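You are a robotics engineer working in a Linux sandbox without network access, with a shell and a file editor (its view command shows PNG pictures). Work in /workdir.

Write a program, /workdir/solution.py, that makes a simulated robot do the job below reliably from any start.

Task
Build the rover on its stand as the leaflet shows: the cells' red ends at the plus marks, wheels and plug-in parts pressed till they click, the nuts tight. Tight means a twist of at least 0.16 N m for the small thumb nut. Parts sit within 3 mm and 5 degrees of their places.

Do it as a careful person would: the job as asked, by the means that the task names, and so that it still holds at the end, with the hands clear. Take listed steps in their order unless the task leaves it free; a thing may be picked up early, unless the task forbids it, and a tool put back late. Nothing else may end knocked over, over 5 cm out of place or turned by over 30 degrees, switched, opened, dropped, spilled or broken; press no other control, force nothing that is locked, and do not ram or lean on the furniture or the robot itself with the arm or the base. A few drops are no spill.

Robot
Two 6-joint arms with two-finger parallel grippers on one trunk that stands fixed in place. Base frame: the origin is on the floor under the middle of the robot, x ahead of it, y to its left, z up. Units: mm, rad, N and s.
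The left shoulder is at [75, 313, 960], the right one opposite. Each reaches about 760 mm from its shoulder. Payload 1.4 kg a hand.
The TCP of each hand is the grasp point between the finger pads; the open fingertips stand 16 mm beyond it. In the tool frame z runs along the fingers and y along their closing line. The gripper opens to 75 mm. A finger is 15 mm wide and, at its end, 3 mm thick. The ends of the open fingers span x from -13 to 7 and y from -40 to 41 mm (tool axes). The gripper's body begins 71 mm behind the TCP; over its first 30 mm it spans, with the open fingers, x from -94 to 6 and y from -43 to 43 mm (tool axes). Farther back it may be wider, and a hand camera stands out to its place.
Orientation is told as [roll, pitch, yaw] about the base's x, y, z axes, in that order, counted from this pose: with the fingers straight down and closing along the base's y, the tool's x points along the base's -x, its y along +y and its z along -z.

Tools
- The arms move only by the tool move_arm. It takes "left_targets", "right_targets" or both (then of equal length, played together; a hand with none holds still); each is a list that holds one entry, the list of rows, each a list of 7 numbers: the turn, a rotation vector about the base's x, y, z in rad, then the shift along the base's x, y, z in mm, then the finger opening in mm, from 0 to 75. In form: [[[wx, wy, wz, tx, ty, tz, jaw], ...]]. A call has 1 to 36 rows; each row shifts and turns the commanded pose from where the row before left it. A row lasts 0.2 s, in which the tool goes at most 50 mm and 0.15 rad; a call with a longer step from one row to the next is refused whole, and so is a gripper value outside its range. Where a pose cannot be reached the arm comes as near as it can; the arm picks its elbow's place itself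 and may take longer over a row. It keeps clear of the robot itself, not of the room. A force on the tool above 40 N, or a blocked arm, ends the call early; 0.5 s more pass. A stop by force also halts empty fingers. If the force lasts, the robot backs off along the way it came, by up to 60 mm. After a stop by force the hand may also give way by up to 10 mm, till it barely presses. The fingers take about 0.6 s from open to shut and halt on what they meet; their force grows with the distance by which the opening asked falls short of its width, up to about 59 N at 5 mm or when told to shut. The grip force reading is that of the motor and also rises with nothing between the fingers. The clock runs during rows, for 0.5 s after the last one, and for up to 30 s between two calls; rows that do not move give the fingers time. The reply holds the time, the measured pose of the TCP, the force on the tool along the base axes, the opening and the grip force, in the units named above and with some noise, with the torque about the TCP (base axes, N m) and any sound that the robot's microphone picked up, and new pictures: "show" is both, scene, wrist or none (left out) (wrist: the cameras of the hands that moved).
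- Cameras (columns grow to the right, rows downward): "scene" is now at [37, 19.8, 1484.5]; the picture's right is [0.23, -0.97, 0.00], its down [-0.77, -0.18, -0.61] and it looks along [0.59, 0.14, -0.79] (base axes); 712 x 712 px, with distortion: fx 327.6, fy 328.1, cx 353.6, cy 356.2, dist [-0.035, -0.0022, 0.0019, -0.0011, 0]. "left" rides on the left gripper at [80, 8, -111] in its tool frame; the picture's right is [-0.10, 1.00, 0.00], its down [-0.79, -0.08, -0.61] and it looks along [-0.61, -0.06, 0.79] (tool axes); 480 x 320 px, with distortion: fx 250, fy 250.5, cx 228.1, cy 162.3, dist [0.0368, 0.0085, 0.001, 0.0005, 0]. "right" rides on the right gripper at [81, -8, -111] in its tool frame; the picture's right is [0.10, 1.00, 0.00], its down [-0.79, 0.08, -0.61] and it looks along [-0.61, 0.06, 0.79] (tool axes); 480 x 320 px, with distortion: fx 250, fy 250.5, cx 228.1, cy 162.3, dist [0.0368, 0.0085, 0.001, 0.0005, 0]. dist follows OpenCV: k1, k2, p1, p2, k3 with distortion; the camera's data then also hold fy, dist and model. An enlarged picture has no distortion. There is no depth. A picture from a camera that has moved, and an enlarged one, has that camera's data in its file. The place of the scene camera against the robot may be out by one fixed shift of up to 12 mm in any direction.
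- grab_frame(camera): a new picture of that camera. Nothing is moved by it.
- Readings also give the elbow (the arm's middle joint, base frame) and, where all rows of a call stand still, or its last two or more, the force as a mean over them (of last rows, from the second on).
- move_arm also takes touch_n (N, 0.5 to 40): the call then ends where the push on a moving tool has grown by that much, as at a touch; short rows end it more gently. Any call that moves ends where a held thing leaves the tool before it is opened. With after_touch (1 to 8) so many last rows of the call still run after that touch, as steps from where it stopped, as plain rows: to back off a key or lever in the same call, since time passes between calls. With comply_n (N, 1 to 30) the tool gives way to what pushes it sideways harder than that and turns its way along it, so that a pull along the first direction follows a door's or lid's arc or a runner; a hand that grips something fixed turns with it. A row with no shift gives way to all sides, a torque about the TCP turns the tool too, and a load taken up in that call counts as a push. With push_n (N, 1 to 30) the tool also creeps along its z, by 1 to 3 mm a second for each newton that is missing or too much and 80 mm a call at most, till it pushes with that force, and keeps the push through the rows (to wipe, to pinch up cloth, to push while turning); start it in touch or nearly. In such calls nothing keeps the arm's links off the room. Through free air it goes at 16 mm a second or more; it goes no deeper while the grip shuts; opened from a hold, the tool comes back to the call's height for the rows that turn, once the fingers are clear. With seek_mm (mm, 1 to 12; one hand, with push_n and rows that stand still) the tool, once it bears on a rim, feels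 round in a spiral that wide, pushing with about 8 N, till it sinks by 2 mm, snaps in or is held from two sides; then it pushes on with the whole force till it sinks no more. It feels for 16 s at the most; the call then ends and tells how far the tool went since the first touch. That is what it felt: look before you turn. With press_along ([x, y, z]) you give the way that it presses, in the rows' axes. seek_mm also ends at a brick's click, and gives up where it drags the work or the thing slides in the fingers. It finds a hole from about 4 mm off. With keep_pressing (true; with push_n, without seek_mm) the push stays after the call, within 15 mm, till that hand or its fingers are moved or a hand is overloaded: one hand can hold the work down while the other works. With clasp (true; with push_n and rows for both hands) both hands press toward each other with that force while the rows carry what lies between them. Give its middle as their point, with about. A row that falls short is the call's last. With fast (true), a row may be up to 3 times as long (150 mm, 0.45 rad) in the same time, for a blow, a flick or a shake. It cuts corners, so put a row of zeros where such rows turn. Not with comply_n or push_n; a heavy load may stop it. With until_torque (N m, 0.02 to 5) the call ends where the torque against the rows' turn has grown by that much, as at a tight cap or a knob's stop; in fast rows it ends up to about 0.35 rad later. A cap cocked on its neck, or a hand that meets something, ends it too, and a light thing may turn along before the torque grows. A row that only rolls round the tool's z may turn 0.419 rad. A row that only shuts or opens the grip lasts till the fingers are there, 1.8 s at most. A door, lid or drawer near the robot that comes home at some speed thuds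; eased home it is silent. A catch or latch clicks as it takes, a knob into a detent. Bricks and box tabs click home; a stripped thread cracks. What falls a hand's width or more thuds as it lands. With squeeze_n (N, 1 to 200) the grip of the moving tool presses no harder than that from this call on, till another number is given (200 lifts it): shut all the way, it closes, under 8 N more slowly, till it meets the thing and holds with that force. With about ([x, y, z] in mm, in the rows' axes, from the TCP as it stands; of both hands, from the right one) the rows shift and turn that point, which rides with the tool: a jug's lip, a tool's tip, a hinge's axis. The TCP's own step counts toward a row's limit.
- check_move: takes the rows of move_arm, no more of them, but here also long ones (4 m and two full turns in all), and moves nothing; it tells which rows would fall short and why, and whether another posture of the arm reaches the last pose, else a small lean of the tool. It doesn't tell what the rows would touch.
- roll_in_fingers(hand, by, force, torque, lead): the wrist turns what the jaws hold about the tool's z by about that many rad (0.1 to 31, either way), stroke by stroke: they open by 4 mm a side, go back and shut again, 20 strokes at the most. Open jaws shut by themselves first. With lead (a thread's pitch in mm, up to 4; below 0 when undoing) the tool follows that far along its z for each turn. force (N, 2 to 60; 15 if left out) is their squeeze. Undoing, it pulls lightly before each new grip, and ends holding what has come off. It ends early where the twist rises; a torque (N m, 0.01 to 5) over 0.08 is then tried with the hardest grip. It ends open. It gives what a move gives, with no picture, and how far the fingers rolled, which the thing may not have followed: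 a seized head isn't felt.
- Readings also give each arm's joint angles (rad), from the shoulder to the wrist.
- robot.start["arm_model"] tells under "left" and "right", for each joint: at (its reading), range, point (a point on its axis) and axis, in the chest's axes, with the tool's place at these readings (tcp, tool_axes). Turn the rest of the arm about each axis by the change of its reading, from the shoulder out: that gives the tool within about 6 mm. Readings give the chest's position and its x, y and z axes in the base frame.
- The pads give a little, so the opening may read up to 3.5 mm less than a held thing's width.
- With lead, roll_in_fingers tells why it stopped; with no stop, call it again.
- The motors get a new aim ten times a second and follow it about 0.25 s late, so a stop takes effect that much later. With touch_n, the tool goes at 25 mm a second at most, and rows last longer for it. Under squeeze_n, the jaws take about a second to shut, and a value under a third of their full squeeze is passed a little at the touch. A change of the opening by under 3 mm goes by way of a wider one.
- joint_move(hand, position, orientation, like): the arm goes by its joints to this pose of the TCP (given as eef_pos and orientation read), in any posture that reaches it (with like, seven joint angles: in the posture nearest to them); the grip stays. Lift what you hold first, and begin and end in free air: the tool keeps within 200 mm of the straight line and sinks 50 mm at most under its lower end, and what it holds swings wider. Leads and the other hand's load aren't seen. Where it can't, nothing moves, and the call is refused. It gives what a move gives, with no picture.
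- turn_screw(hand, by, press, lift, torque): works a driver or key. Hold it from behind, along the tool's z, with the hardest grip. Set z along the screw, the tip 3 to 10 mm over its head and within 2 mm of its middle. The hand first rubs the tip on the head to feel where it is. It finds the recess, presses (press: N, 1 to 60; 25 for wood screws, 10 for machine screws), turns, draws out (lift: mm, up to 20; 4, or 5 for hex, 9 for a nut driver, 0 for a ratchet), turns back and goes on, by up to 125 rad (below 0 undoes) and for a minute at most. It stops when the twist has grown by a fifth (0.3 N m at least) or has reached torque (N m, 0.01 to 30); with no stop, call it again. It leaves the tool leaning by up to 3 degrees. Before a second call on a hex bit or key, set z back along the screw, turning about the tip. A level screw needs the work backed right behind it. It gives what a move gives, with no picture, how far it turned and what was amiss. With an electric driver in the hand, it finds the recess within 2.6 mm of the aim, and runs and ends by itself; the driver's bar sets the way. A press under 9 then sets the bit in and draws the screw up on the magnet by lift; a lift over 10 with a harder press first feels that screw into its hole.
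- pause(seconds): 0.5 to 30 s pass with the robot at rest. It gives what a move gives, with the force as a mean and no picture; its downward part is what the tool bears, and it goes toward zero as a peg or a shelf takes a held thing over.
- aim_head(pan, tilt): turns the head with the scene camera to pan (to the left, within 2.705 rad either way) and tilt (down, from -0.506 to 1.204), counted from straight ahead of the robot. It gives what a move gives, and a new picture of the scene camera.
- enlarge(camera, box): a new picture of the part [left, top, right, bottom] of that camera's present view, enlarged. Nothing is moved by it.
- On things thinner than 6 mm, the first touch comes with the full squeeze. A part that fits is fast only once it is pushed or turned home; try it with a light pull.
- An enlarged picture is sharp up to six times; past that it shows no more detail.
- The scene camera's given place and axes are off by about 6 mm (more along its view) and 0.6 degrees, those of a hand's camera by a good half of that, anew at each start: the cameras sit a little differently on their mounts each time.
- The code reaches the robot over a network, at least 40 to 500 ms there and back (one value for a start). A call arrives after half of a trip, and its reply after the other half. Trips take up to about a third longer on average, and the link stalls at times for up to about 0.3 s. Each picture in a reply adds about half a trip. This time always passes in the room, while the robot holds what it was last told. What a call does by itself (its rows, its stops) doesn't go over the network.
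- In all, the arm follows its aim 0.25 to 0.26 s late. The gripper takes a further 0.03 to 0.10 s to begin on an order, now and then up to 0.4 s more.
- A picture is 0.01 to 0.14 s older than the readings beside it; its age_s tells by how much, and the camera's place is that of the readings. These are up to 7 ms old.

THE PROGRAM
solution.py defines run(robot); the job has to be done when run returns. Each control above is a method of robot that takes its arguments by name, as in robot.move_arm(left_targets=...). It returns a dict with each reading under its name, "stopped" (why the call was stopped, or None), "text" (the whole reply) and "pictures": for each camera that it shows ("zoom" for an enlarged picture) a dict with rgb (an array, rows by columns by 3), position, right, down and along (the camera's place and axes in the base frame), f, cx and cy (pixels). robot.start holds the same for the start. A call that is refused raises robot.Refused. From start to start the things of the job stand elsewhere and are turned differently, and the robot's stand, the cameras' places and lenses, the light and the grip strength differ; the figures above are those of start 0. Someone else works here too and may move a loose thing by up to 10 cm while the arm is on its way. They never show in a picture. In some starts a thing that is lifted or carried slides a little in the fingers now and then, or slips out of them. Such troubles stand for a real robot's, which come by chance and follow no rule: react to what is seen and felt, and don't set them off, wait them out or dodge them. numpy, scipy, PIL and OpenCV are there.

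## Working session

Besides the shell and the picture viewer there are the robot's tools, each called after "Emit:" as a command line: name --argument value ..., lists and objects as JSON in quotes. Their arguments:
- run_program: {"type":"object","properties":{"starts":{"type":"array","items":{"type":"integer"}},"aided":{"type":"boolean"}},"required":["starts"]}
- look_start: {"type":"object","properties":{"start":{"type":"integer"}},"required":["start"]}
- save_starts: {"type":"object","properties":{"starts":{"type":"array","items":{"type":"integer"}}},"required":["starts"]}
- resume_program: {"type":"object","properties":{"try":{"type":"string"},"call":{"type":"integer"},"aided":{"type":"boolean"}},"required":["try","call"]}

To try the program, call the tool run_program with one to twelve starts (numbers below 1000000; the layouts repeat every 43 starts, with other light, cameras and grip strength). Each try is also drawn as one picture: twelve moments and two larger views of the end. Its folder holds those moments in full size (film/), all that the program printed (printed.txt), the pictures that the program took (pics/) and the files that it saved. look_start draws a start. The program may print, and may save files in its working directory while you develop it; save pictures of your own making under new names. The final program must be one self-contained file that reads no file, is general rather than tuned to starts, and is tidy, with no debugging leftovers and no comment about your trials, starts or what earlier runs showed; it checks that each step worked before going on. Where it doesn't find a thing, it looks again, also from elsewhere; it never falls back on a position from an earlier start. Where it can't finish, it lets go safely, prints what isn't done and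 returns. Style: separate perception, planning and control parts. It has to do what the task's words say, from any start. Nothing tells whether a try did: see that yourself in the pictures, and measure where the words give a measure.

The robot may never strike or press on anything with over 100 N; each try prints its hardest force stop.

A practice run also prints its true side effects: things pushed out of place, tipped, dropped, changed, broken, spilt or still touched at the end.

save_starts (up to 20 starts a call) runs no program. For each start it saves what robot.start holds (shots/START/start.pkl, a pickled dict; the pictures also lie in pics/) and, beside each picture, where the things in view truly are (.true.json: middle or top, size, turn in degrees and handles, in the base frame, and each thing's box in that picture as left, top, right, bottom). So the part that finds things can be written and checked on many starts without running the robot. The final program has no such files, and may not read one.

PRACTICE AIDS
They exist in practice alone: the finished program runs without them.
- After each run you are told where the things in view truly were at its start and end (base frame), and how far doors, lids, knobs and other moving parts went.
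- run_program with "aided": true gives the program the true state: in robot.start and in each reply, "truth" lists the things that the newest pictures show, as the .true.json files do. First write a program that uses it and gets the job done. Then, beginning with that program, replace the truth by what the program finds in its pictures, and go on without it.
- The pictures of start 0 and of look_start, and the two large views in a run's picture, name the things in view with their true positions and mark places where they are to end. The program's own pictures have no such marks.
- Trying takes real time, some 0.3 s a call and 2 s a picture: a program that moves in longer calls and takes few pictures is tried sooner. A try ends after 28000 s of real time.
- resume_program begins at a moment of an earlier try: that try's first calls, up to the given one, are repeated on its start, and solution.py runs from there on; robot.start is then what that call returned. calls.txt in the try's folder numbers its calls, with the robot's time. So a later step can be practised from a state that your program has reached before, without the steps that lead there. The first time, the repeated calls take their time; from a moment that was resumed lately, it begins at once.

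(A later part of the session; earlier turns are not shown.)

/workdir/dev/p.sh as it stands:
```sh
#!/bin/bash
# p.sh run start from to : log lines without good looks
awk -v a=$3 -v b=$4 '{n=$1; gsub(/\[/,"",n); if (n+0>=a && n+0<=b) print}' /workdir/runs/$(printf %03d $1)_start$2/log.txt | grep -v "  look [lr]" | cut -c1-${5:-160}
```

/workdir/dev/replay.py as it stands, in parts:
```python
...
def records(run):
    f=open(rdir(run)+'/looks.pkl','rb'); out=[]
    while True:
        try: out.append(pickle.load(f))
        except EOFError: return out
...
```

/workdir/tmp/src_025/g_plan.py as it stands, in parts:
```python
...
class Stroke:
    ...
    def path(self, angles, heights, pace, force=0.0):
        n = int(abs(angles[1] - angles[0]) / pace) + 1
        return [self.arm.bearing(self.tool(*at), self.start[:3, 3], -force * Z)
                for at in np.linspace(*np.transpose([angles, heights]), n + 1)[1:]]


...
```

```bash
cd /workdir && dev/p.sh 25 95 468 660 170
```

```text
468 probe 1.10 <-0.3 0.1 -0.0 | -0.6 -0.0 5.9> 11.50
471 hold <-0.0 -0.0 0.0 | -0.0 0.0 0.0> 0.95 508
471 seen <-0.1 -0.4 -0.1 | 0.4 0.0 -0.1>
475 left <-0.2 -0.5 -0.1 | 0.5 0.1 0.0> 0.97 541
475 === deck OK t 526 cpu 55 real 1071
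475 carry rear nut right cost 6.4 w22 +12 +14 (36, 0, 15, 0.23) (37, 0, 14, 0.3) from [ 427. -154.  749.]
481 locate nut <-0.4 1.2 159.3 | -36.6 5.7 0.1> True [0.00 0.48 0.32 0.38 0.42] 147
481 carry rear nut right cost 6.4 w22 +12 +14 (37, 0, 15, 0.22) (37, 0, 14, 0.32) from [ 427. -215.  749.]
486 locate nut <-178.5 -22.8 -2.4 | -1.3 0.6 0.1> True [0.21] 212
486 !! rear nut: the nut is not where it was
495 found nut [427.0 -215.5 749.4] 1.00 True 1.77
495 carry rear nut right cost 6.6 w22 +12 +14 (37, 0, 14, 0.26) (37, 0, 14, 0.31) from [ 427. -216.  749.]
500 locate nut <154.4 -92.3 2.4 | -0.9 1.3 0.1> True [0.19] 218
500 carry rear nut right cost 22.9 w22 +12 +12 (38, 0, 86, 0.22) (52, -2, 0, 0.32) from [ 426. -214.  750.] -> [420. 215. 764.]
505 locate nut <-156.8 -88.3 -1.0 | -5.3 2.3 0.1> True [0.15] 113
505 carry rear nut left cost 6.5 w22 +12 +14 (38, 0, 14, 0.24) (37, 0, 15, 0.28) from [ 421. -212.  750.]
511   look FAILED l <-0.2 -0.0 0.0 | -0.1 1.1 -11.1> 0.88 73
514   look FAILED l <-0.3 0.2 0.2 | -0.1 0.7 -10.9> 0.91 73
515 locate nut <58.4 74.7 -50.9 | 1.1 -4.4 4.4> True [0.41 0.40 0.48] 216
515 carry rear nut left cost 6.5 w22 +12 +14 (37, 0, 15, 0.25) (37, 0, 15, 0.27) from [ 391. -148.  749.]
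520 locate nut <3.7 -179.9 1.3 | 0.5 0.8 -0.0> True [0.22] 215
520 !! rear nut: the nut is not where it was
529 found nut [397.3 -150.9 749.4] 1.00 True 1.77
529 carry rear nut right cost 6.6 w22 +12 +14 (37, 0, 14, 0.22) (37, 0, 14, 0.32) from [ 397. -151.  749.]
534 locate nut <-179.8 -1.5 -1.6 | -0.6 0.8 0.2> True [0.16] 220
534 !! rear nut: the nut is not where it was
543 found nut [427.0 -215.7 749.4] 1.00 True 1.77
543 found nut [397.3 -150.9 749.4] 1.00 True 1.77
543 carry rear nut right cost 6.9 w22 +12 +14 (37, 0, 14, 0.29) (37, 0, 14, 0.3) from [ 397. -151.  749.]
548 locate nut <0.6 0.1 -140.0 | 0.4 9.6 -0.1> True [0.16 0.56 0.41 0.48 0.36 0.44] 163
551 locate nut <-19.8 11.8 1.1 | 2.2 1.5 -0.5> False [0.51] 148
551 !! rear nut: the nut has been moved
552 carry rear nut right cost 5.2 w22 +12 +14 (14, 0, 37, 0.32) (37, 0, 14, 0.27) from [ 400. -140.  749.]
557 locate nut <-8.8 -30.3 -148.1 | -5.4 -2.8 0.6> True [0.38 0.57 0.37 0.35 0.46] 159
557 carry rear nut right cost 7.1 w22 +12 +14 (37, 0, 14, 0.32) (37, 0, 14, 0.27) from [ 427. -216.  749.]
562 locate nut <-74.1 52.1 -27.1 | 0.5 5.7 4.5> True [0.17 0.49 0.42 0.50 0.29] 229
562 carry rear nut right cost 16.3 w22 +12 +12 (0, 0, 51, 0.32) (2, -2, 52, 0.32) from [ 428. -210.  754.] -> [360.  -5. 754.]
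567 locate nut <-0.1 0.1 1.7 | -1.9 0.8 0.0> True [0.45] 161
570 locate nut <0.1 -0.1 -0.8 | 0.2 -0.1 0.2> True [0.49] 176
572 down <0.0 -0.1 0.1 | 0.9 -0.7 1.3>
575 shut 21.20 22.50 <-0.1 -0.3 -0.2 | 0.9 -0.4 1.1> <-0.2 -0.3 -0.1 | 0.4 -0.2 -0.0>
577 grasped <-0.1 0.1 0.5 | 0.2 0.1 0.0> 0.42 157
578 lifted 2.60
581   slid? <-0.1 -0.1 -0.0 | 0.1 -0.1 -0.1> 0.50 <-2.8 -3.6 -0.1 | -0.4 0.1 -1.8> 0.56
581 hold <0.0 0.2 0.0 | 0.2 0.1 0.1> 0.50 157
587 left <-0.3 -0.4 0.2 | -0.5 -0.3 0.1> 0.27 155
587 !! rear nut: the nut has not stayed where it was put
587 carry rear nut left cost 7.0 w22 +12 +14 (37, 0, 14, 0.32) (37, 0, 15, 0.26) from [ 395. -143.  750.]
594 locate nut <106.4 49.7 -114.7 | -2.0 -13.5 4.5> True [0.18 0.40 0.43 0.34 0.36] 136
594 carry rear nut right cost 7.0 w22 +12 +14 (37, 0, 15, 0.22) (37, 0, 14, 0.27) from [ 426. -276.  749.]
600 locate nut <-176.6 34.7 -2.4 | -0.6 1.3 0.0> True [0.14] 213
600 !! rear nut: the nut is not where it was
609 found nut [397.3 -150.9 749.4] 1.00 True 1.76
609 found nut [426.5 -276.6 749.4] 1.00 True 1.73
609 carry rear nut left cost 7.0 w22 +12 +14 (37, 0, 14, 0.3) (37, 0, 15, 0.26) from [ 397. -151.  749.]
614   look FAILED l <0.0 -0.0 0.0 | 0.9 1.3 0.1> 0.81 25
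617   look FAILED l <0.0 0.0 0.0 | 0.9 1.2 0.0> 0.81 25
617 locate nut <39.0 81.9 1.7 | -5.9 -1.4 4.6> True [0.20 0.44 0.48 0.30 0.40] 166
617 carry rear nut right cost 16.3 w22 +12 +12 (4, -4, 52, 0.32) (2, -2, 52, 0.32) from [ 391. -152.  754.] -> [ 390. -245.  754.]
623 locate nut <-76.3 -54.3 -46.7 | 4.5 1.9 -4.4> True [0.29 0.64 0.52 0.45 0.39 0.39] 146
623 carry rear nut left cost 7.2 w22 +12 +14 (37, 0, 15, 0.32) (37, 0, 15, 0.26) from [ 396. -150.  750.]
629 locate nut <-0.0 -0.6 0.0 | -2.5 -0.5 -0.2> True [0.44 0.36 0.39 0.39 0.31 0.29] 172
632 locate nut <-154.3 -92.7 -0.6 | -1.2 2.0 -0.3> True [0.41] 169
632 !! rear nut: the nut has been moved
633 carry rear nut right cost 22.9 w22 +12 +12 (37, 0, 86, 0.22) (52, -2, 0, 0.32) from [ 392. -149.  749.] -> [420. 215. 764.]
639 locate nut <-136.8 -116.8 -0.2 | 0.4 1.2 0.3> True [0.37] 115
639 carry rear nut right cost 7.4 w22 +12 +14 (37, 0, 14, 0.19) (37, 0, 14, 0.3) from [ 393. -148.  750.]
644 locate nut <0.0 -0.1 0.0 | 0.6 -2.5 0.3> True [0.52] 166
647 locate nut <-0.1 -0.3 -0.0 | 0.4 -0.5 0.1> True [0.48] 172
648 down <-0.3 -0.2 0.4 | -0.1 0.8 6.7>
648 !! rear nut: the fingers do not get round the nut
649 === rear nut FAILED t 746 cpu 112 real 1435
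650 === end t 750 cpu 112 real 1439
```

View /workdir/runs/025_start95/film.png

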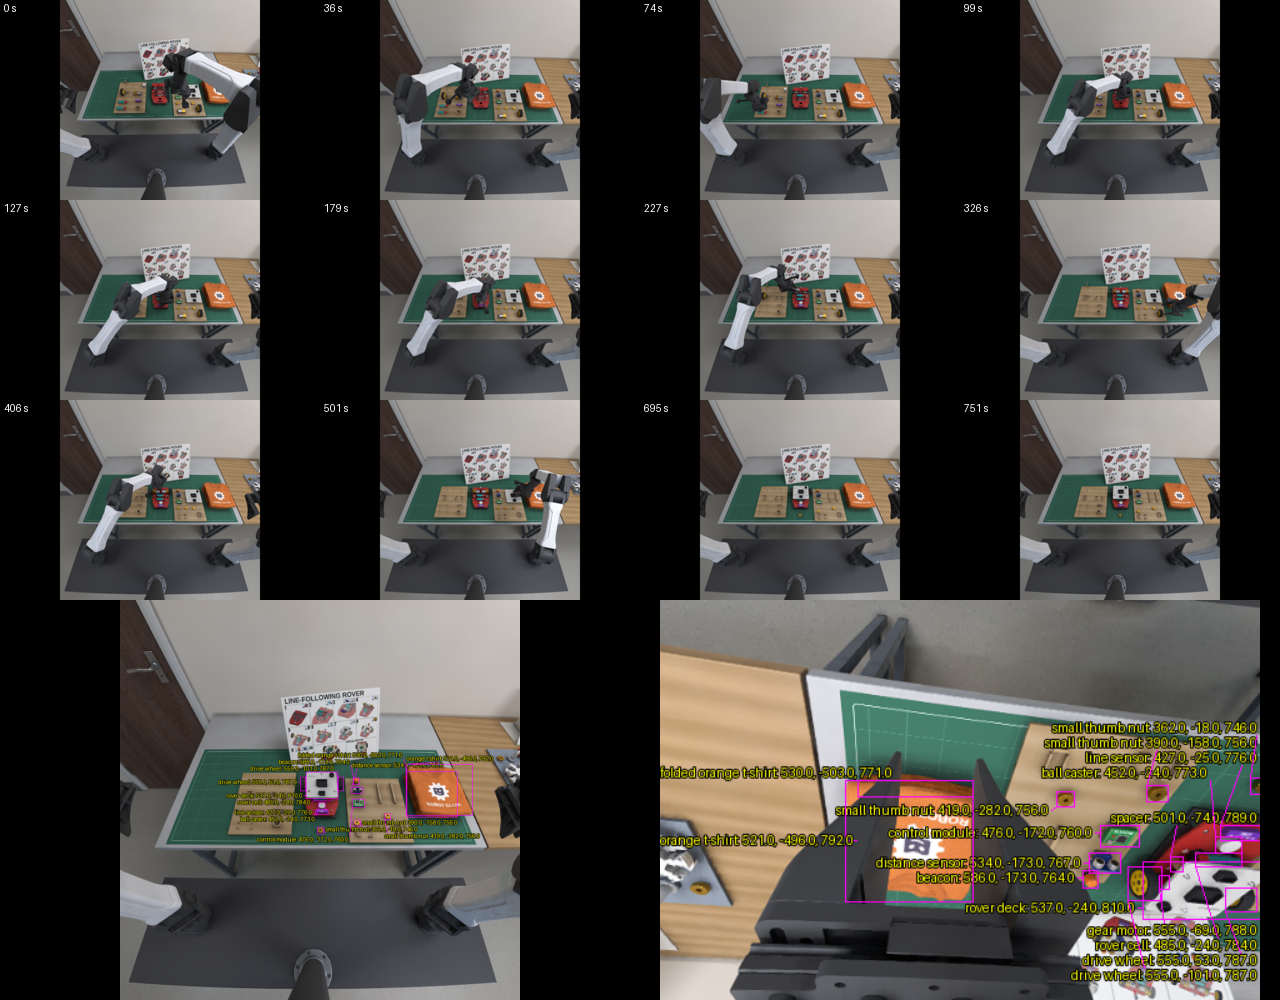

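```bash
cd /workdir && python3 dev/replay.py both 25/95 486 520 567 && python3 -c "
from PIL import Image; print(Image.open('tmp/ov.png').size)"
```

```text
(1440, 640)
```

View /workdir/tmp/ov.png

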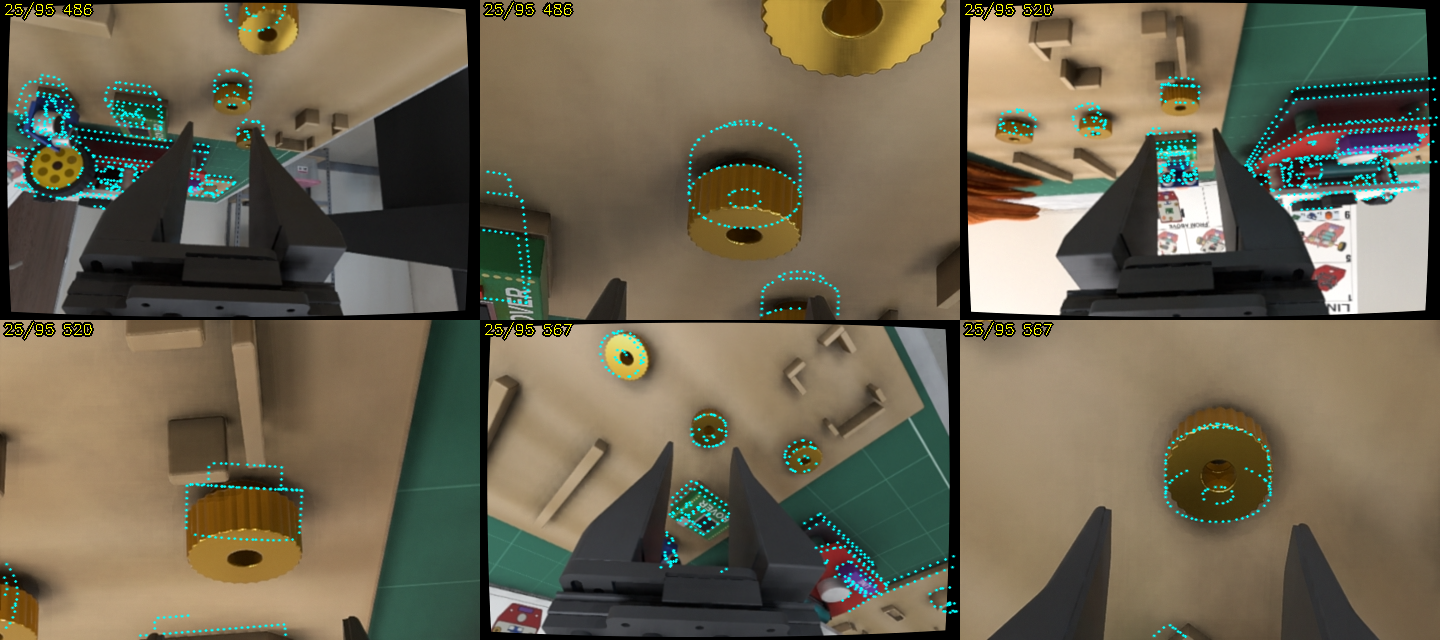

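```bash
cd /workdir && head -30 runs/025_start95/log.txt | cut -c1-160; python3 - <<'EOF'
import sys; sys.path[:0]=['/workdir/dev','/workdir/src']
from replay import *
for s in (95,93,107):
    recs=records(f'25/{s}'); r=[r for r in recs if r['what']=='plan'][0]
    print(s, r['bench']['chassis'][:3,3].round(1), [(k,p[:3,3].round(1)) for k,p in r['bench']['trays']], len(r['bench']['obstacles']))
EOF
```

```text
11 found deck [547.2 -294.3 751.6] 1.00 True 1.77
11 found motor [356.0 -183.3 755.3] 1.00 True 1.51
11 found wheel [371.7 -311.1 770.8] 1.00 True 1.68
11 found distance sensor [543.4 -165.1 760.3] 1.00 True 1.40
11 found control module [484.8 -164.7 752.6] 1.00 True 1.13
11 found caster [598.6 118.2 765.9] 1.00 True 1.63
11 found beacon [595.9 -165.3 757.3] 1.00 True 1.58
11 found nut [427.1 -154.1 749.4] 1.00 True 1.78
11 found nut [426.7 -215.0 749.4] 1.00 True 1.74
11 found nut [426.3 -275.7 749.4] 1.00 True 1.71
11 found spacer [678.5 289.4 756.9] 1.00 True 1.35
11 found spacer [529.4 252.3 766.9] 1.00 True 1.30
11 found spacer [641.5 285.4 766.9] 1.00 True 1.20
11 === surveyed t 6 cpu 10 real 31
14   look r <0.2 -2.1 2.3 | 0.8 12.1 -2.2> 0.82 709 
17   look r <0.3 0.0 -0.0 | -1.7 -1.5 -0.2> 0.79 381 
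19   look r <-0.3 0.0 -0.1 | 0.4 -2.1 0.1> 0.79 740 
23   look l <2.0 1.5 -1.7 | 8.3 15.2 5.2> 0.82 666 
26   look l <-0.2 0.0 -0.1 | 0.6 -1.2 0.9> 0.82 607 
28   look l <0.2 -0.1 -0.0 | -0.1 1.4 -1.2> 0.83 863 
28 === prepared t 41 cpu 11 real 73
28 carry rear cell left cost 2.0 w18 +12 +8 (14, 0, 37, 0.31) (17, 9, 37, 0.19) from [439. 280. 762.]
33   look l <-0.2 0.2 -0.1 | 2.9 0.2 -0.0> 0.73 683 
33 locate cell <-0.7 -0.0 -0.2 | -0.3 0.1 -0.6> True [0.73] 247
36   look l <-0.1 0.1 0.0 | -0.6 0.7 0.7> 0.72 726 
36 locate cell <-0.0 -0.0 -0.0 | 0.0 -0.2 -0.7> True [0.69] 255
37 down <0.2 -0.2 -0.1 | 0.6 -0.1 1.1>
38 shut 16.90 18 <0.2 0.1 0.1 | -0.2 0.4 -0.5> <-0.0 0.3 0.2 | -0.8 0.5 -1.6>
40   look l <-0.0 0.0 -0.0 | 0.4 0.8 -0.6> 0.67 751 
40 grasped <-0.3 0.0 -0.0 | 0.2 -0.9 -1.2> 0.65 216
95 [519.3 -14.8 778.2] [(0, array([602.4, 160.2, 752.8]))] 25
93 [514.4 -21.3 783.1] [(0, array([597.2, 154. , 757.7])), (1, array([ 447.8, -221.6,  757.7]))] 25
107 [466.1 -24.3 784.3] [(0, array([528.4, 138.2, 758.9]))] 25
```

```bash
cd /workdir && cat src/d_bench.py
```

```text
from c_vision import *


# ======================================================================
# Perception: what lies where on the bench
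# ======================================================================

class Trouble(Exception):
    """A step did not work."""


class Part(Body):
    """A part of the kit.

    seat is set once it is mounted. A level part rests flat on one surface; a rough one has only been made out from afar,
    the more surely the higher its merit. doubts counts the looks that have left it unclear.
    """

    LIKELY, SURE = 1.05, 1.3

    def __init__(self, kind, at, level=True, rough=False, merit=0.0):
        super().__init__(kind.shape, at)
        self.kind, self.level, self.rough, self.merit = kind, level, rough, merit
        self.seat, self.doubts = None, 0

    @property
    def freedom(self):
        return spread((1, 1, 4), (3, 3, 0.7)) if self.level else spread(6, 3)

    @property
    def middle(self):
        return apply(self.pose, self.kind.middle)


def tint(rgb):
    """Hue and saturation as log ratios, and the log of the brightness."""
    logs = np.log(np.asarray(rgb, np.float32) + 12)
    level = logs.mean(axis=-1)
    return logs - level[..., None], level


@functools.cache
def resting_turns(kind):
    """The turns in which a part can rest on a level surface, without repeats."""
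    hulls = [ConvexHull(s.points) for s in kind.shape.solids]
    weight = np.average([h.points.mean(axis=0) for h in hulls], axis=0, weights=[h.volume for h in hulls])
    points = kind.shape.points - weight
    downs = []
    for down in sorted(ConvexHull(points).equations[:, :3], key=lambda n: 0.01 * n[2] - abs(n[2])):
        level = Rotation.align_vectors([-Z], [down])[0].as_matrix()
        tipped = unit(np.array([(0.16 * np.cos(a), 0.16 * np.sin(a), -1) for a in np.arange(24) * np.pi / 12])) @ level
        if (points @ tipped.T).max(axis=0).min() < (points @ down).max() - 0.05:
            continue
        same = [t @ down for t in kind.twins]
        if not any(length(d - s) < 0.2 if kind.axis is None else abs((d - s) @ kind.axis) < 0.1
                   for d, _ in downs for s in same):
            downs.append((down, level))
    return [level for _, level in downs]


class Bench:
    """The known things, in a frame near the robot's base frame in which the mat is level.

    suspects are things that may be parts; refuted ones were taken for parts till they were seen from near.
    """

    def __init__(self, chassis):
        self.chassis = Body(CHASSIS, chassis)
        self.level = chassis[2, 3] - CHASSIS_HEIGHT
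        self.mat = Body(Shape([box(-900, 900, -1200, 1200, -5, 0, MAT, plain=True)]),
                        pose((*chassis[:2, 3], self.level)), weight=0)
        self.plate = Body(PLATE, np.eye(4), weight=0)
        self.trays, self.obstacles, self.parts, self.suspects, self.refuted = [], [], [], [], []
        self.front = chassis[0, 3] - 110

    def fixtures(self):
        return [self.mat, self.plate, self.chassis] + self.trays

    def bodies(self, without=()):
        return [b for b in self.fixtures() + self.parts if b not in without]

    def loose(self, kind):
        return [p for p in self.parts if p.kind is kind and p.seat is None]

    def mounted(self, seat):
        return next((p for p in self.parts if p.seat is seat), None)

    def lose(self, part):
        self.parts.remove(part)
        if part.rough:
            self.refuted.append(part)

    def lacking(self):
        kinds = [seat.kind for seat in STEPS]
        for part in self.parts:
            kinds.remove(part.kind)
        return kinds

    def boards(self):
        """The things whose first solid is a board on which parts may lie, the highest first."""
        return [p for p in self.parts if p.kind is DECK] + [self.chassis] + self.trays

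    def overlap(self, points):
        """How deep some points reach into a board."""
        planes = [b.shape.planes[:b.shape.face_ranges[0][1]] @ inverse(b.pose) for b in self.boards()]
        return max(0.0, *(-(points @ p[:, :3].T + p[:, 3]).max(axis=1).min() for p in planes))

    def floors(self, place, reach):
        """The heights of the surfaces that lie within reach of a place."""
        levels, covered = [], False
        for body in self.boards():
            corners = body.shape.solids[0].points
            local = apply(inverse(body.pose), place)[:2]
            outside = np.max([corners.min(axis=0)[:2] - local, local - corners.max(axis=0)[:2]])
            if outside < reach and not covered:
                levels.append(body.pose[2, 3] + corners[:, 2].max())
            covered |= outside < -reach
        return levels + [self.level] * (not covered)

    def top_view(self, view, camera, height, half=(300, 700), cell=2.0):
        """The picture laid flat on a level plane round the chassis, and the place of each of its cells."""
        x, y = np.meshgrid(np.arange(-half[0], half[0], cell), np.arange(-half[1], half[1], cell), indexing="ij")
        places = np.stack([x + self.chassis.pose[0, 3], y + self.chassis.pose[1, 3], np.full(x.shape, height)], axis=-1)
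        pixels = view.pixels(apply(inverse(camera), places))
        return view.colours(pixels, 1.2) * view.holds(pixels)[..., None], places


class Survey:
    """Finds the chassis, the trays, the nested parts and the big obstacles with the head's camera."""

    AIMS = [(0, 1.0), (0, 0.75), (0.6, 0.9), (-0.6, 0.9), (0, 1.2)]
    AREA = np.array([(x, y, z) for x in (-230, 230) for y in (-480, 510) for z in (-35, 10)])
    TILE = 142

    def __init__(self, robot):
        self.robot = robot
        self.wide = self.camera = None

    def enlarged(self, points):
        """A sharp view of the region round some points."""
        pixels = np.clip(self.wide.pixels(apply(inverse(self.camera), points)), 0, self.wide.size)
        low, high = pixels.min(axis=0), pixels.max(axis=0)
        counts = np.maximum(np.ceil((high - low) / (self.TILE - 8)), 1).astype(int)
        pictures = []
        for tile in np.ndindex(*counts):
            middle = low + (high - low) * (np.array(tile) + 0.5) / counts
            corner = np.clip(middle - self.TILE / 2, 0, self.wide.size - self.TILE).astype(int)
            reply = self.robot.enlarge(camera="scene", box=[*corner.tolist(), *(corner + self.TILE).tolist()])
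            pictures.append(reply["pictures"]["zoom"])
        return View.joined(pictures, self.wide)

    def whole(self, bench):
        return self.enlarged(self.AREA + bench.chassis.pose[:3, 3])

    def run(self):
        """Returns the bench and the view in which it was found."""
        for pan, tilt in self.AIMS:
            self.wide = View(self.robot.aim_head(pan=pan, tilt=tilt)["pictures"]["scene"])
            for guess in self.red_plates():
                self.camera = self.wide.reported
                view = self.enlarged(self.AREA + guess)
                bench = self.find_chassis(view, guess)
                if bench:
                    self.find_trays(view, bench)
                    self.find_obstacles(bench)
                    return bench, view
        raise Trouble("the chassis is nowhere to be seen")

    def again(self, bench):
        """A new view of the bench, from which the loose parts that have gone are struck off."""
        view = self.whole(bench)
        self.camera = Fit([view], self.camera, spread(0.1, 1), bench.fixtures()).refine((6, 3, 2)).camera
        bench.parts = [p for p in bench.parts if p.seat or still_there(view, self.camera, bench, p).support > 0.3]
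        return view

    def red_plates(self):
        """The places of the largest red patches, taken to be as large as the chassis."""
        r, g, b = np.moveaxis(self.wide.image.astype(float), 2, 0)
        red = ((r > 2.3 * g) & (r > 2.0 * b) & (g < 1.5 * b) & (r > 50)).astype(np.uint8)
        patches = [cv2.convexHull(c) for c in cv2.findContours(red, cv2.RETR_EXTERNAL, cv2.CHAIN_APPROX_SIMPLE)[0]]
        plate = ConvexHull(CHASSIS.solids[0].points[:, :2]).volume
        for patch in sorted(patches, key=cv2.contourArea, reverse=True)[:2]:
            rays = self.wide.rays(patch[:, 0]) @ self.wide.reported[:3, :3].T
            if cv2.contourArea(patch) > 500 and rays[:, 2].max() < -0.2:
                flat = rays / -rays[:, 2:]
                drop = np.sqrt(plate / ConvexHull(flat[:, :2]).volume)
                yield self.wide.reported[:3, 3] + drop * (flat.min(axis=0) + flat.max(axis=0)) / 2

    def find_chassis(self, view, guess):
        for yaw in np.radians([0, 10, -10, 20, -20]):
            bench = Bench(pose(guess, rot_z(yaw)))
            chassis = Body(CHASSIS, bench.chassis.pose, spread((0, 0, 6), 30))
            fit = Fit([view], self.wide.reported, spread((0.6, 0.6, 0), 0), [chassis, bench.mat])
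            fit.slide(40, chassis).refine((24, 16, 12, 6, 3, 2))
            if chassis.support > 0.5:
                self.camera = fit.camera
                return Bench(chassis.pose)
        return None

    def find_trays(self, view, bench):
        colours, places = bench.top_view(view, self.camera, bench.level + BOARD_HEIGHT)
        wooden = (np.linalg.norm(tint(colours)[0] - tint(WOOD)[0], axis=2) < 0.25) & (colours[..., 0] > 45)
        wooden = np.float32(wooden & (places[..., 0] > PLATE_FRONT + 25))
        cell, across = places[1, 0, 0] - places[0, 0, 0], places[..., 1] - bench.chassis.pose[1, 3]
        for tray in TRAYS:
            x0, x1, y0, y1 = tray.bounds
            size = np.array([y1 - y0, x1 - x0]) / cell
            inner, outer = (cv2.boxFilter(wooden, -1, tuple((size + rim).astype(int)), normalize=False,
                                          borderType=cv2.BORDER_CONSTANT) for rim in (0, 16))
            score = (2 * inner - outer) * (np.abs(across * tray.side - 230) < 150)
            middle = places[np.unravel_index(score.argmax(), score.shape)]
            tries = []
            for yaw in heading(bench.chassis.pose) + np.radians([0, 3, -3, 7, -7]):
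                at = pose(middle, rot_z(yaw)) @ pose((-(x0 + x1) / 2, -(y0 + y1) / 2, 0))
                board = Body(tray.shape, at, spread((0, 0, 4), (10, 10, 0)))
                nested = [Body(kind.shape, at @ nest, leader=board) for kind, nest in tray.nests]
                fit = Fit([view], self.camera, spread(0.1, 1.5), [board, *nested, *bench.fixtures()])
                fit.slide(20, board).refine((16, 12, 6, 3, 2))
                tries.append((np.median([b.support for b in [board] + nested]), board.pose, fit.camera))
                if tries[-1][0] > 0.6:
                    break
            support, at, camera = max(tries, key=lambda t: t[0])
            if support > 0.35:
                self.camera = camera
                bench.trays.append(Body(tray.shape, at))
                bench.parts += [Part(kind, at @ nest) for kind, nest in tray.nests]
        fits = [still_there(view, self.camera, bench, p) for p in bench.parts]
        bench.parts = [Part(p.kind, fit.pose) for p, fit in zip(bench.parts, fits) if fit.support > 0.45]

    def find_obstacles(self, bench):
        """Wall off the leaflet behind the chassis and the orange cloth beside the trays."""
        colours, places = bench.top_view(self.wide, self.camera, bench.level, (450, 900))
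        if bench.trays:
            wood = np.vstack([apply(b.pose, b.shape.solids[0].points[4:] * 0.8) for b in bench.trays])
            colours = colours * WOOD / np.median(self.wide.colours(self.wide.pixels(apply(inverse(self.camera), wood))[None], 1.2)[0], axis=0)
        hue, level = tint(colours)
        x0, y0 = bench.chassis.pose[:2, 3]
        green = (np.linalg.norm(hue - tint(MAT)[0], axis=2) < 0.2) & (np.abs(places[..., 1] - y0) < 400)
        bench.front = np.min(places[green.sum(axis=1) > 50, 0, 0], initial=bench.front)
        pale = (np.linalg.norm(hue, axis=2) < 0.17) & (level > tint(WOOD)[1] - 0.3)
        for tray in bench.trays:
            corners, local = tray.shape.solids[0].points[:, :2], apply(inverse(tray.pose), places)[..., :2]
            pale &= np.any((local < corners.min(axis=0) - 25) | (local > corners.max(axis=0) + 25), axis=2)
        pale = cv2.morphologyEx(np.uint8(pale & (places[..., 0] > x0 + 110)), cv2.MORPH_OPEN, np.ones((5, 21)))
        solids = []
        for y in np.arange(y0 - 360, y0 + 360, 30):
            strip = places[(pale > 0) & (np.abs(places[..., 1] - y - 15) < 15)]
            if len(strip):
                solids.append(box(strip[:, 0].min() - 5, x0 + 600, y, y + 30, bench.level, bench.level + 300, WHITE))
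        cloth = np.uint8(np.linalg.norm(hue - tint(ORANGE)[0], axis=2) < 0.3)
        cloth = cv2.morphologyEx(cloth, cv2.MORPH_OPEN, np.ones((17, 17)))
        for patch in cv2.findContours(cloth, cv2.RETR_EXTERNAL, cv2.CHAIN_APPROX_SIMPLE)[0]:
            corners = cv2.approxPolyDP(cv2.convexHull(patch), 2, True)[:, 0]
            solids.append(prism(places[corners[:, 1], corners[:, 0], :2], bench.level, bench.level + 55, ORANGE))
        bench.obstacles = [Body(Shape([s]), np.eye(4), weight=0) for s in solids]


def still_there(view, camera, bench, part):
    """A part fitted where it was last seen."""
    body = Body(part.shape, part.pose, spread((0.5, 0.5, 3), (2, 2, 0.2)))
    Fit([view], camera, None, [body] + hiding(bench.bodies([part]), part.middle, 150)).refine((6, 3, 2))
    return body


def hiding(bodies, place, reach):
    """Copies of the bodies near a place that only hide things."""
    return [Body(b.shape, b.pose, riding=b.riding, weight=0) for b in bodies
            if b.riding or not isinstance(b, Part) or length(b.middle - place) < reach + b.kind.radius]


def resemblance(hue, level, colour, darker=0.3):
    """From 0 to 1: how like a colour each pixel is; shade may make it darker."""
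    wanted_hue, wanted_level = tint(colour)
    off_hue = np.sum((hue - wanted_hue) ** 2, axis=-1) / (0.13 + 0.17 * np.linalg.norm(wanted_hue, axis=-1)) ** 2
    off_level = np.maximum(np.maximum(level - wanted_level - 0.3, wanted_level - darker - level), 0) / 0.25
    return np.exp(-(off_hue + off_level ** 2) / 2)


def before_lens(points):
    """Points that span the part of a convex solid that lies before the camera."""
    front, back = points[points[:, 2] > 20][:, None], points[points[:, 2] <= 20]
    crossings = front + (back - front) * (front[..., 2:] - 20) / (front - back)[..., 2:]
    return np.vstack([front[:, 0], crossings.reshape(-1, 3)])


class Search:
    """Looks in one view for parts that lie anywhere on the bench, whichever way up."""

    def __init__(self, view, camera, bench, hand=()):
        self.view, self.camera, self.bench, self.hand = view, camera, bench, list(hand)
        self.shrink = max(1.0, view.f / (camera[2, 3] - bench.level) * 0.8)
        small = cv2.resize(view.image, None, fx=1 / self.shrink, fy=1 / self.shrink, interpolation=cv2.INTER_AREA)
        self.size = np.array(small.shape[1::-1])
        expected, known = self.painted()
        small = small / self.light(small, expected, known)
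        small = small / self.shade(small, expected, known)[..., None]
        self.hue, self.level = tint(small)
        green = np.linalg.norm(self.hue - tint(MAT)[0], axis=2) < 0.25
        mat = resemblance(self.hue, self.level, np.median(small[green], axis=0) if green.sum() > 2000 else MAT, 0.8)
        wood = resemblance(self.hue, self.level, WOOD, 0.8) ** 2
        on_mat = cv2.morphologyEx(np.uint8(mat > 0.6), cv2.MORPH_OPEN, np.ones((7, 7))) | np.all(expected == WOOD, axis=2)
        self.inside = np.zeros(known.shape, np.uint8)
        if on_mat.any():
            cv2.fillConvexPoly(self.inside, cv2.convexHull(cv2.findNonZero(on_mat)), 1)
        things = resemblance(self.hue, self.level, expected, 0.8) * np.any(expected != MAT, axis=2) * np.any(expected != WOOD, axis=2)
        self.explained = np.max([mat, wood, cv2.dilate(np.float32(things), np.ones((3, 3))), known, 1 - self.inside], axis=0)

    def painted(self):
        """A rough picture of the known things, and the pixels of which nothing can be expected."""
        expected, known = np.full((*self.size[::-1], 3), MAT, np.uint8), np.zeros(self.size[::-1], np.uint8)
        parts = sorted(self.bench.parts, key=lambda p: apply(p.pose, p.shape.points)[:, 2].max())
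        for body in self.bench.fixtures()[1:] + parts + self.bench.obstacles + self.hand:
            for solid in sorted(body.shape.solids, key=lambda s: s.points[:, 2].max()):
                points = before_lens(apply(body.seen_from(self.camera), solid.points))
                if len(points):
                    outline = cv2.convexHull(np.int32(np.round(self.view.pixels(points) / self.shrink)))
                    if body.shape is DECK.shape and body.seat:
                        cv2.fillConvexPoly(known, outline, 0)
                        cv2.fillConvexPoly(expected, outline, solid.colour)
                    elif solid.shiny or not body.weight or isinstance(body, Part):
                        cv2.fillConvexPoly(known, outline, 1)
                    elif not solid.plain:
                        cv2.fillConvexPoly(expected, outline, solid.colour)
        return expected, cv2.dilate(known, np.ones((5, 5)))

    @staticmethod
    def light(small, expected, known):
        """The picture's brightness and cast, from the trays or else the mat."""
        for colour in (WOOD, MAT):
            seen = small[np.all(expected == colour, axis=2) & (known == 0)]
            seen = seen[np.linalg.norm(tint(seen)[0] - tint(colour)[0], axis=1) < 0.35]
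            if len(seen) > 2000:
                return np.maximum(np.median(seen, axis=0) / colour, 0.2).astype(np.float32)
        return np.ones(3, np.float32)

    @staticmethod
    def shade(small, expected, known):
        """The share of the full light that falls on the mat round each cell."""
        mat = np.all(expected == MAT, axis=2) & (known == 0) & (np.linalg.norm(tint(small)[0] - tint(MAT)[0], axis=2) < 0.25)
        light, weight = (cv2.GaussianBlur(np.float32(v), (0, 0), 12) + 0.05 for v in (mat * small[..., 1] / MAT[1], mat))
        return np.clip(light / weight, 0.4, 1)

    def ray(self, cell):
        return self.camera[:3, :3] @ self.view.rays((np.asarray(cell) + 0.5) * self.shrink - 0.5)

    def met(self, cell, height):
        """Where the ray through a cell of the small picture reaches a height."""
        ray = self.ray(cell)
        return self.camera[:3, 3] + ray * (height - self.camera[2, 3]) / min(ray[2], -0.05)

    def cell_of(self, points):
        return (self.view.pixels(apply(inverse(self.camera), points)) + 0.5) / self.shrink - 0.5

    def spots(self, kind):
        """Cells at which the part's colour shows and no known thing accounts for it; a streak gives only one."""
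        odd = np.float32(np.maximum(resemblance(self.hue, self.level, kind.mark, 0.6) - self.explained, 0))
        odd = cv2.morphologyEx(odd, cv2.MORPH_OPEN, np.ones((2, 2)))
        scale = self.view.f / length(self.met(self.size / 2, self.bench.level) - self.camera[:3, 3]) / self.shrink
        size = max(0.3 * kind.radius * scale, 2)
        score = cv2.GaussianBlur(odd, (0, 0), size) - cv2.GaussianBlur(odd, (0, 0), 3 * size)
        for _ in range(10):
            cell, peak = tuple(map(int, np.unravel_index(score.argmax(), score.shape)[::-1])), float(score.max())
            if peak < 0.03:
                return
            yield cell
            _, _, patch, (_, _, *extent) = cv2.floodFill(score.copy(), None, cell, 0, 0.7 * peak, peak, cv2.FLOODFILL_FIXED_RANGE)
            if max(extent) > 14 * size:
                score[cv2.dilate(patch[1:-1, 1:-1], np.ones((int(2 * size),) * 2)) > 0] = 0
            cv2.circle(score, cell, int(3 * size), 0, -1)

    def evidence(self, kind, at, reach):
        """How much better a part explains the colours than what is known: in all, for each cell, and at which shift."""
        corners = self.cell_of(apply(at, kind.shape.points))
        low, high = np.floor(corners.min(axis=0)).astype(int), np.ceil(corners.max(axis=0)).astype(int) + 1
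        if np.any(high - low > self.size) or np.any(high < 0) or np.any(low > self.size):
            return 0.0, 0.0, np.zeros(2)
        cells = np.stack(np.meshgrid(np.arange(low[0], high[0]), np.arange(low[1], high[1])), axis=-1)
        faces = first_faces(self.view, inverse(self.camera) @ at, kind.shape, (cells.reshape(-1, 2) + 0.5) * self.shrink - 0.5)
        mirrors_floor = kind.shape.shiny & (kind.shape.planes[:, :3] @ at[2, :3] < 0.3)
        solids = np.where((faces < 0) | mirrors_floor[faces], -1, kind.shape.owner[faces]).reshape(cells.shape[:2])
        rows, columns = (np.clip(np.arange(a - reach, b + reach), 0, n - 1) for a, b, n in zip(low[::-1], high[::-1], self.size[::-1]))
        window = np.ix_(rows, columns)
        hue, level, explained, inside = self.hue[window], self.level[window], self.explained[window], self.inside[window]
        total = np.zeros((2 * reach + 1,) * 2, np.float32)
        for k in np.unique(solids[solids >= 0]):
            gain = (resemblance(hue, level, kind.shape.solids[k].colour, 0.6) - explained) * inside
            total += cv2.matchTemplate(np.float32(gain), np.float32(solids == k), cv2.TM_CCORR)
        best = np.unravel_index(total.argmax(), total.shape)
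        return total[best], total[best] / max((solids >= 0).sum(), 1), np.array(best[::-1]) - reach

    def floor(self, cell):
        """The height of the surface on which a thing that shows at a cell lies."""
        heights = self.bench.floors(self.camera[:3, 3], np.inf)
        return next(h for h in heights if self.bench.floors(self.met(cell, h + 5), 0)[0] >= h)

    def guesses(self, kind, cell):
        """Resting poses at a spot, the likeliest first, each with whether it leans; a spacer may lean on a board's edge."""
        floors, rated = self.bench.floors(self.met(cell, self.floor(cell) + 5), kind.radius), []
        rests = [(self.floor(cell), rest, False) for rest in resting_turns(kind)]
        rests += [(min(floors), rot_y(angle), True) for angle in (0.8, 1.15) if kind is SPACER and len(floors) > 1]
        for floor, rest, leans in rests:
            heights = (kind.shape.points - kind.middle) @ rest[2]
            middle = self.met(cell, floor + 0.8 * np.ptp(heights))
            middle[2] = floor - heights.min()
            reach = int((0.5 * kind.radius + 2) * self.view.f / length(middle - self.camera[:3, 3]) / self.shrink)
            upright = kind.axis is not None and abs(rest[2] @ kind.axis) > 0.99
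            turned = []
            for yaw in [0] if upright else np.radians(np.arange(0, 360, 15)):
                axes = rot_z(yaw) @ rest
                total, each, shift = self.evidence(kind, pose(middle - axes @ kind.middle, axes), reach)
                at = pose(self.met(self.cell_of(middle) + shift, middle[2]) - axes @ kind.middle, axes)
                turned.append((each * max(total, 0) ** 0.5, upright, at, leans))
            peaks = [t for k, t in enumerate(turned) if t[0] >= max(turned[k - 1][0], turned[(k + 1) % len(turned)][0])]
            rated += sorted(peaks, key=lambda r: -r[0])[:4 if kind.axis is None else 3]
        rated.sort(key=lambda r: -r[0])
        return [(at, leans) for k, (score, upright, at, leans) in enumerate(rated)
                if rated[0][0] > 1.5 and (upright or k < 8 and score > max(0.4 * rated[0][0], 1.5))]

    def settled(self, kind, at, leans):
        """The guess fitted as lying level on each surface near it, and as leaning if things are near."""
        eye, middle = self.camera[:3, 3], apply(at, kind.middle)
        bottom = apply(at, kind.shape.points)[:, 2].min()
        others = hiding(self.bench.bodies(), middle, 60) + self.hand
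        floors = self.bench.floors(middle, kind.radius)
        crowded = len(floors) > 1 or floors[0] > self.bench.level + 1
        for floor, level in [(min(floors), False)] if leans else itertools.product(floors, (True, False)):
            if not level and not (len(floors) > 1 or crowded and self.hand):
                continue
            start = shifted(at, (middle - eye) * (floor - bottom) / (middle - eye)[2])
            body = Body(kind.shape, start, spread((1.5, 1.5, 10), (4, 4, 0.5)) if level else spread(10, (4, 4, 2)))
            Fit([self.view], self.camera, None, [body] + others).refine((8, 4, 3, 2))
            total, each, _ = self.evidence(kind, body.pose, 0)
            corners = apply(body.pose, kind.shape.points)
            gap = abs(corners[:, 2].min() - floor)
            if not (level or leans) and gap < 4.5 and length(body.pose[2, :3] - at[2, :3]) < 0.05:
                continue
            borne = min(abs(floor - f) for f in self.bench.floors(apply(body.pose, kind.middle), 2)) < 1
            upright = (-0.25 * (not self.hand) if kind is SPACER else 0.15) * (body.pose[2, 2] > 0.9)
            merit = body.support * body.count / (body.count + 10) + each + upright - 0.03 * gap
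            merit -= 0.08 * max(self.bench.overlap(corners) - 1.5, 0)
            yield total, Part(kind, body.pose, level, True, merit - (0.06 if not level else 0 if borne else 0.3))

    def candidates(self, kind, wanted=lambda place: True):
        """The ways in which the best spot can be read as a part of this kind, the likeliest first."""
        found = [[]]
        for cell in self.spots(kind):
            if wanted(self.met(cell, self.bench.level + 15)):
                fits = [f for guess in self.guesses(kind, cell) for f in self.settled(kind, *guess)]
                found.append([p for total, p in sorted(fits, key=lambda f: -f[1].merit * max(f[0], 0) ** 0.1) if p.merit > 0.7])
                if found[-1] and found[-1][0].merit > 1.35:
                    break
        return max(found, key=lambda parts: parts[0].merit if parts else 0)

    def complete(self):
        """Look for every part that the bench lacks; the big ones first, as they hide the small ones."""
        for kind in sorted(self.bench.lacking(), key=lambda k: (k is SPACER, -k.radius)):
            refuted = [p.middle for p in self.bench.refuted if p.kind is kind]
            for part in self.candidates(kind, lambda place: sum(length(place - r) < 30 for r in refuted) < 2)[:1]:
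                note("found" if part.merit > Part.LIKELY else "doubted", kind.name, part.middle, part.pose[2, 2], part.level, part.merit)
                if part.merit < Part.LIKELY:
                    self.bench.suspects.append(part)
                else:
                    self.bench.parts.append(part)
                    outline = cv2.convexHull(np.int32(np.round(self.cell_of(apply(part.pose, kind.shape.points)))))
                    cv2.fillConvexPoly(self.explained, outline, 1)
                    cv2.polylines(self.explained, [outline], True, 1, 3)
```

```bash
cd /workdir && cat tmp/t_search.py | head -50; sed -n 1,60p dev/replay.py; ls runs/025_start95/pics | head -20; ls runs | tr '\n' ' ' | cut -c1-1500
```

```text
import sys,time; sys.path[:0]=['/workdir/dev']
from replay import *
from fake import Fake
import d_bench
out=[]
quiet(lambda *a: out.append(f"{a[0][0]}:{a[1][:6]}({a[2][0]:.0f},{a[2][1]:.0f},{a[2][2]:.0f}|{a[3]:.1f},{a[4]:d}){a[5]:.2f}") if a[0] in('found','doubted') else None)
what=sys.argv[1]
if 's' in what:
  for s in (0,1,3,4,5,6,9,10,11,12,13,14,20,21,22,23,24,25,26,27,28,29,30,31,32,45,50,58,61,62,65,68,97,140):
    fn=f'/workdir/tmp/sv_{s}.pkl'
    if not os.path.exists(fn):
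        sv=Survey(Fake(f'21/{s}')); b,v=sv.run(); pickle.dump((rig.state(b),v,sv.camera),open(fn,'wb'))
    st,v,cam=pickle.load(open(fn,'rb')); b=bench_of(st); t=time.time(); out.clear()
    Search(v,cam,b).complete(); print(s,*out,f'{time.time()-t:.0f}s',flush=True)
if 'h' in what:
  for run,lo,hi in (('21/1',240,270),('21/1',375,400),('21/4',160,181),('21/11',28,49),('21/1',28,48)):
    recs=records(run)
    for r in recs:
        if r['what']=='look' and lo<=r['n']<=hi and r['part'] is None and r['ok']:
            s=sight(run,r['n'],recs); out.clear(); t=time.time()
            if s.bench.lacking(): Search(s.views[0],s.camera,s.bench,s.hand).complete(); print(run,r['n'],*out,f'{time.time()-t:.0f}s',flush=True)
"""Offline access to a run's looks: python3 dev/replay.py RUN n1 n2 ... draws tmp/ov.png"""
import sys,os,pickle,json,glob; sys.path[:0]=['/workdir/dev','/workdir/src']
from h_work import *
import rig
from rig import fmt
from overlay import overlay
from mont import mont
np.set_printoptions(precision=2,suppress=True,linewidth=160)
def quiet(f=lambda *a:print(' ',*map(fmt,a))):
    for m in list(sys.modules.values()):
        if getattr(m,'__file__',None) and m.__file__.startswith('/workdir/src'): m.note=f
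quiet()
KINDS={s.kind.name:s.kind for s in STEPS}; SEATS={s.name:s for s in STEPS}
def rdir(run): a,b=run.split('/'); return f'/workdir/runs/{int(a):03d}_start{b}'
def records(run):
    f=open(rdir(run)+'/looks.pkl','rb'); out=[]
    while True:
        try: out.append(pickle.load(f))
        except EOFError: return out
def picture(run,k):
    f=sorted(glob.glob(f'{rdir(run)}/pics/*.png'),key=lambda f:int(os.path.basename(f).split('_')[0]))[k-1]; p=json.load(open(f[:-3]+'json')); p['rgb']=cv2.imread(f)[...,::-1]; return p
def bench_of(s):
    b=Bench(s['chassis']); b.front=s['front']; b.trays=[Body(TRAYS[k].shape,T) for k,T in s['trays']]
    b.obstacles=[Body(Shape([Solid(p,WHITE)]),np.eye(4),weight=0) for p in s['obstacles']]
    for k,T,seat,level,rough in s['parts']:
        p=Part(KINDS[k],T,level,rough); p.seat=SEATS.get(seat); b.parts.append(p)
    return b
class R:
    def __init__(s,run): s.start=pickle.load(open(f"/workdir/shots/{run.split('/')[1]}/start.pkl" if os.path.exists(f"/workdir/shots/{run.split('/')[1]}") else '/workdir/shots/0/start.pkl','rb'))
def sight(run,n,recs=None):
    recs=recs or records(run); r=max((r for r in recs if r['what']=='look' and r['n']<=n),key=lambda r:r['n'])
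    s=object.__new__(Sight); s.bench=bench_of(r['bench']); s.rec=r
    s.views=[View(picture(run,k)) for k in range(r['pic']-r['views']+1,r['pic']+1)]
    class A: width=r['width']; mount=r['mount']
    s.part=None if r['part'] is None else s.bench.parts[r['part']]; s.camera=r['camera']; s.hand=hand_bodies(A,inverse(r['mount']),True); s.sure=r['ok']
    later=min([x['n'] for x in recs if x['what']=='look' and x['n']>r['n']]+[1e9])
    s.fits=[x for x in recs if x['what']=='fit' and r['n']<=x['n']<later]
    return s
def planner(run,n):
    r=max((r for r in records(run) if r['what']=='plan' and r['n']<=n),key=lambda r:r['n']); b=bench_of(r['bench']); arms=[Arm(R(run),k) for k in('left','right')]
    for a,(q,mount,st,sh) in zip(arms,r['arms']): a.q,a.mount,a.calibration.state,a.shunned=q,mount,st,sh
    return Planner(b,arms),SEATS[r['seat']]
def draw(s,plain=False):
    if s.fits: s.part.pose=max(s.fits,key=lambda f:f['support'])['pose']
    B=[Body(b.shape,b.pose,weight=b.weight) for b in s.bench.bodies()]+s.hand
    return [v.image if plain else overlay(v,s.camera,B,1,6) for v in s.views]
if __name__=='__main__':
    ims=[]; L=[]; run=None; plain=False; only=None
    for a in sys.argv[1:]:
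        if '/' in a: run=a; recs=records(run)
        elif a=='plain': plain=not plain
        elif a in('wide','zoom','both'): only=a
        else:
            d=draw(sight(run,int(a),recs),plain); d=d[:1] if only=='wide' else d[-1:] if only=='zoom' else d; ims+=d; L+=[f'{run} {a}']*len(d)
    mont(ims,2 if len(ims)<5 else 3 if len(ims)<10 else 4,'/workdir/tmp/ov.png',(480,320) if len(ims)>4 else (660,440),L)
000_left.json
000_left.png
000_right.json
000_right.png
000_scene.json
000_scene.png
003_scene.json
003_scene.png
004_zoom.json
004_zoom.png
005_zoom.json
005_zoom.png
006_zoom.json
006_zoom.png
007_zoom.json
007_zoom.png
008_zoom.json
008_zoom.png
009_zoom.json
009_zoom.png
002_start0 003_start6 004_start1 004_start14 004_start16 004_start3 005_start3 005_start4 005_start6 005_start7 006_start16 006_start3 007_start3 007_start4 008_start0 008_start1 008_start10 008_start11 008_start17 008_start4 008_start6 008_start7 009_start3 010_start3 010_start4 011_start3 012_start3 012_start7 013_start3 014_start3 015_start3 016_start0 016_start1 016_start10 016_start11 016_start12 016_start2 016_start4 016_start5 016_start6 016_start7 016_start8 016_start9 017_start7 018_start1 018_start12 018_start13 018_start14 018_start15 018_start16 018_start17 018_start18 018_start4 018_start6 018_start7 018_start9 019_start1 020_start0 020_start1 020_start10 020_start11 020_start13 020_start19 020_start2 020_start3 020_start4 020_start5 020_start7 020_start8 021_start0 021_start1 021_start10 021_start11 021_start12 021_start13 021_start14 021_start3 021_start4 021_start5 021_start6 021_start9 022_start15 022_start16 022_start17 022_start18 022_start19 022_start2 022_start43 022_start44 022_start47 022_start54 022_start7 022_start8 023_start20 023_start21 023_start22 023_start23 023_start24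 023_start25 023_start45 023_start50 023_start58 023_start61 023_start62 023_start97 024_start140 024_start26 024_start27 024_start28 024_start29 024_start30 024_start31 024_start32 024_start65 024_start68 025_start103 025_start107 025_start111 025_start183 025_start70 025_start71 025_start87 025_start89 025_start91 025_start93 025_start95 025_start99 
```

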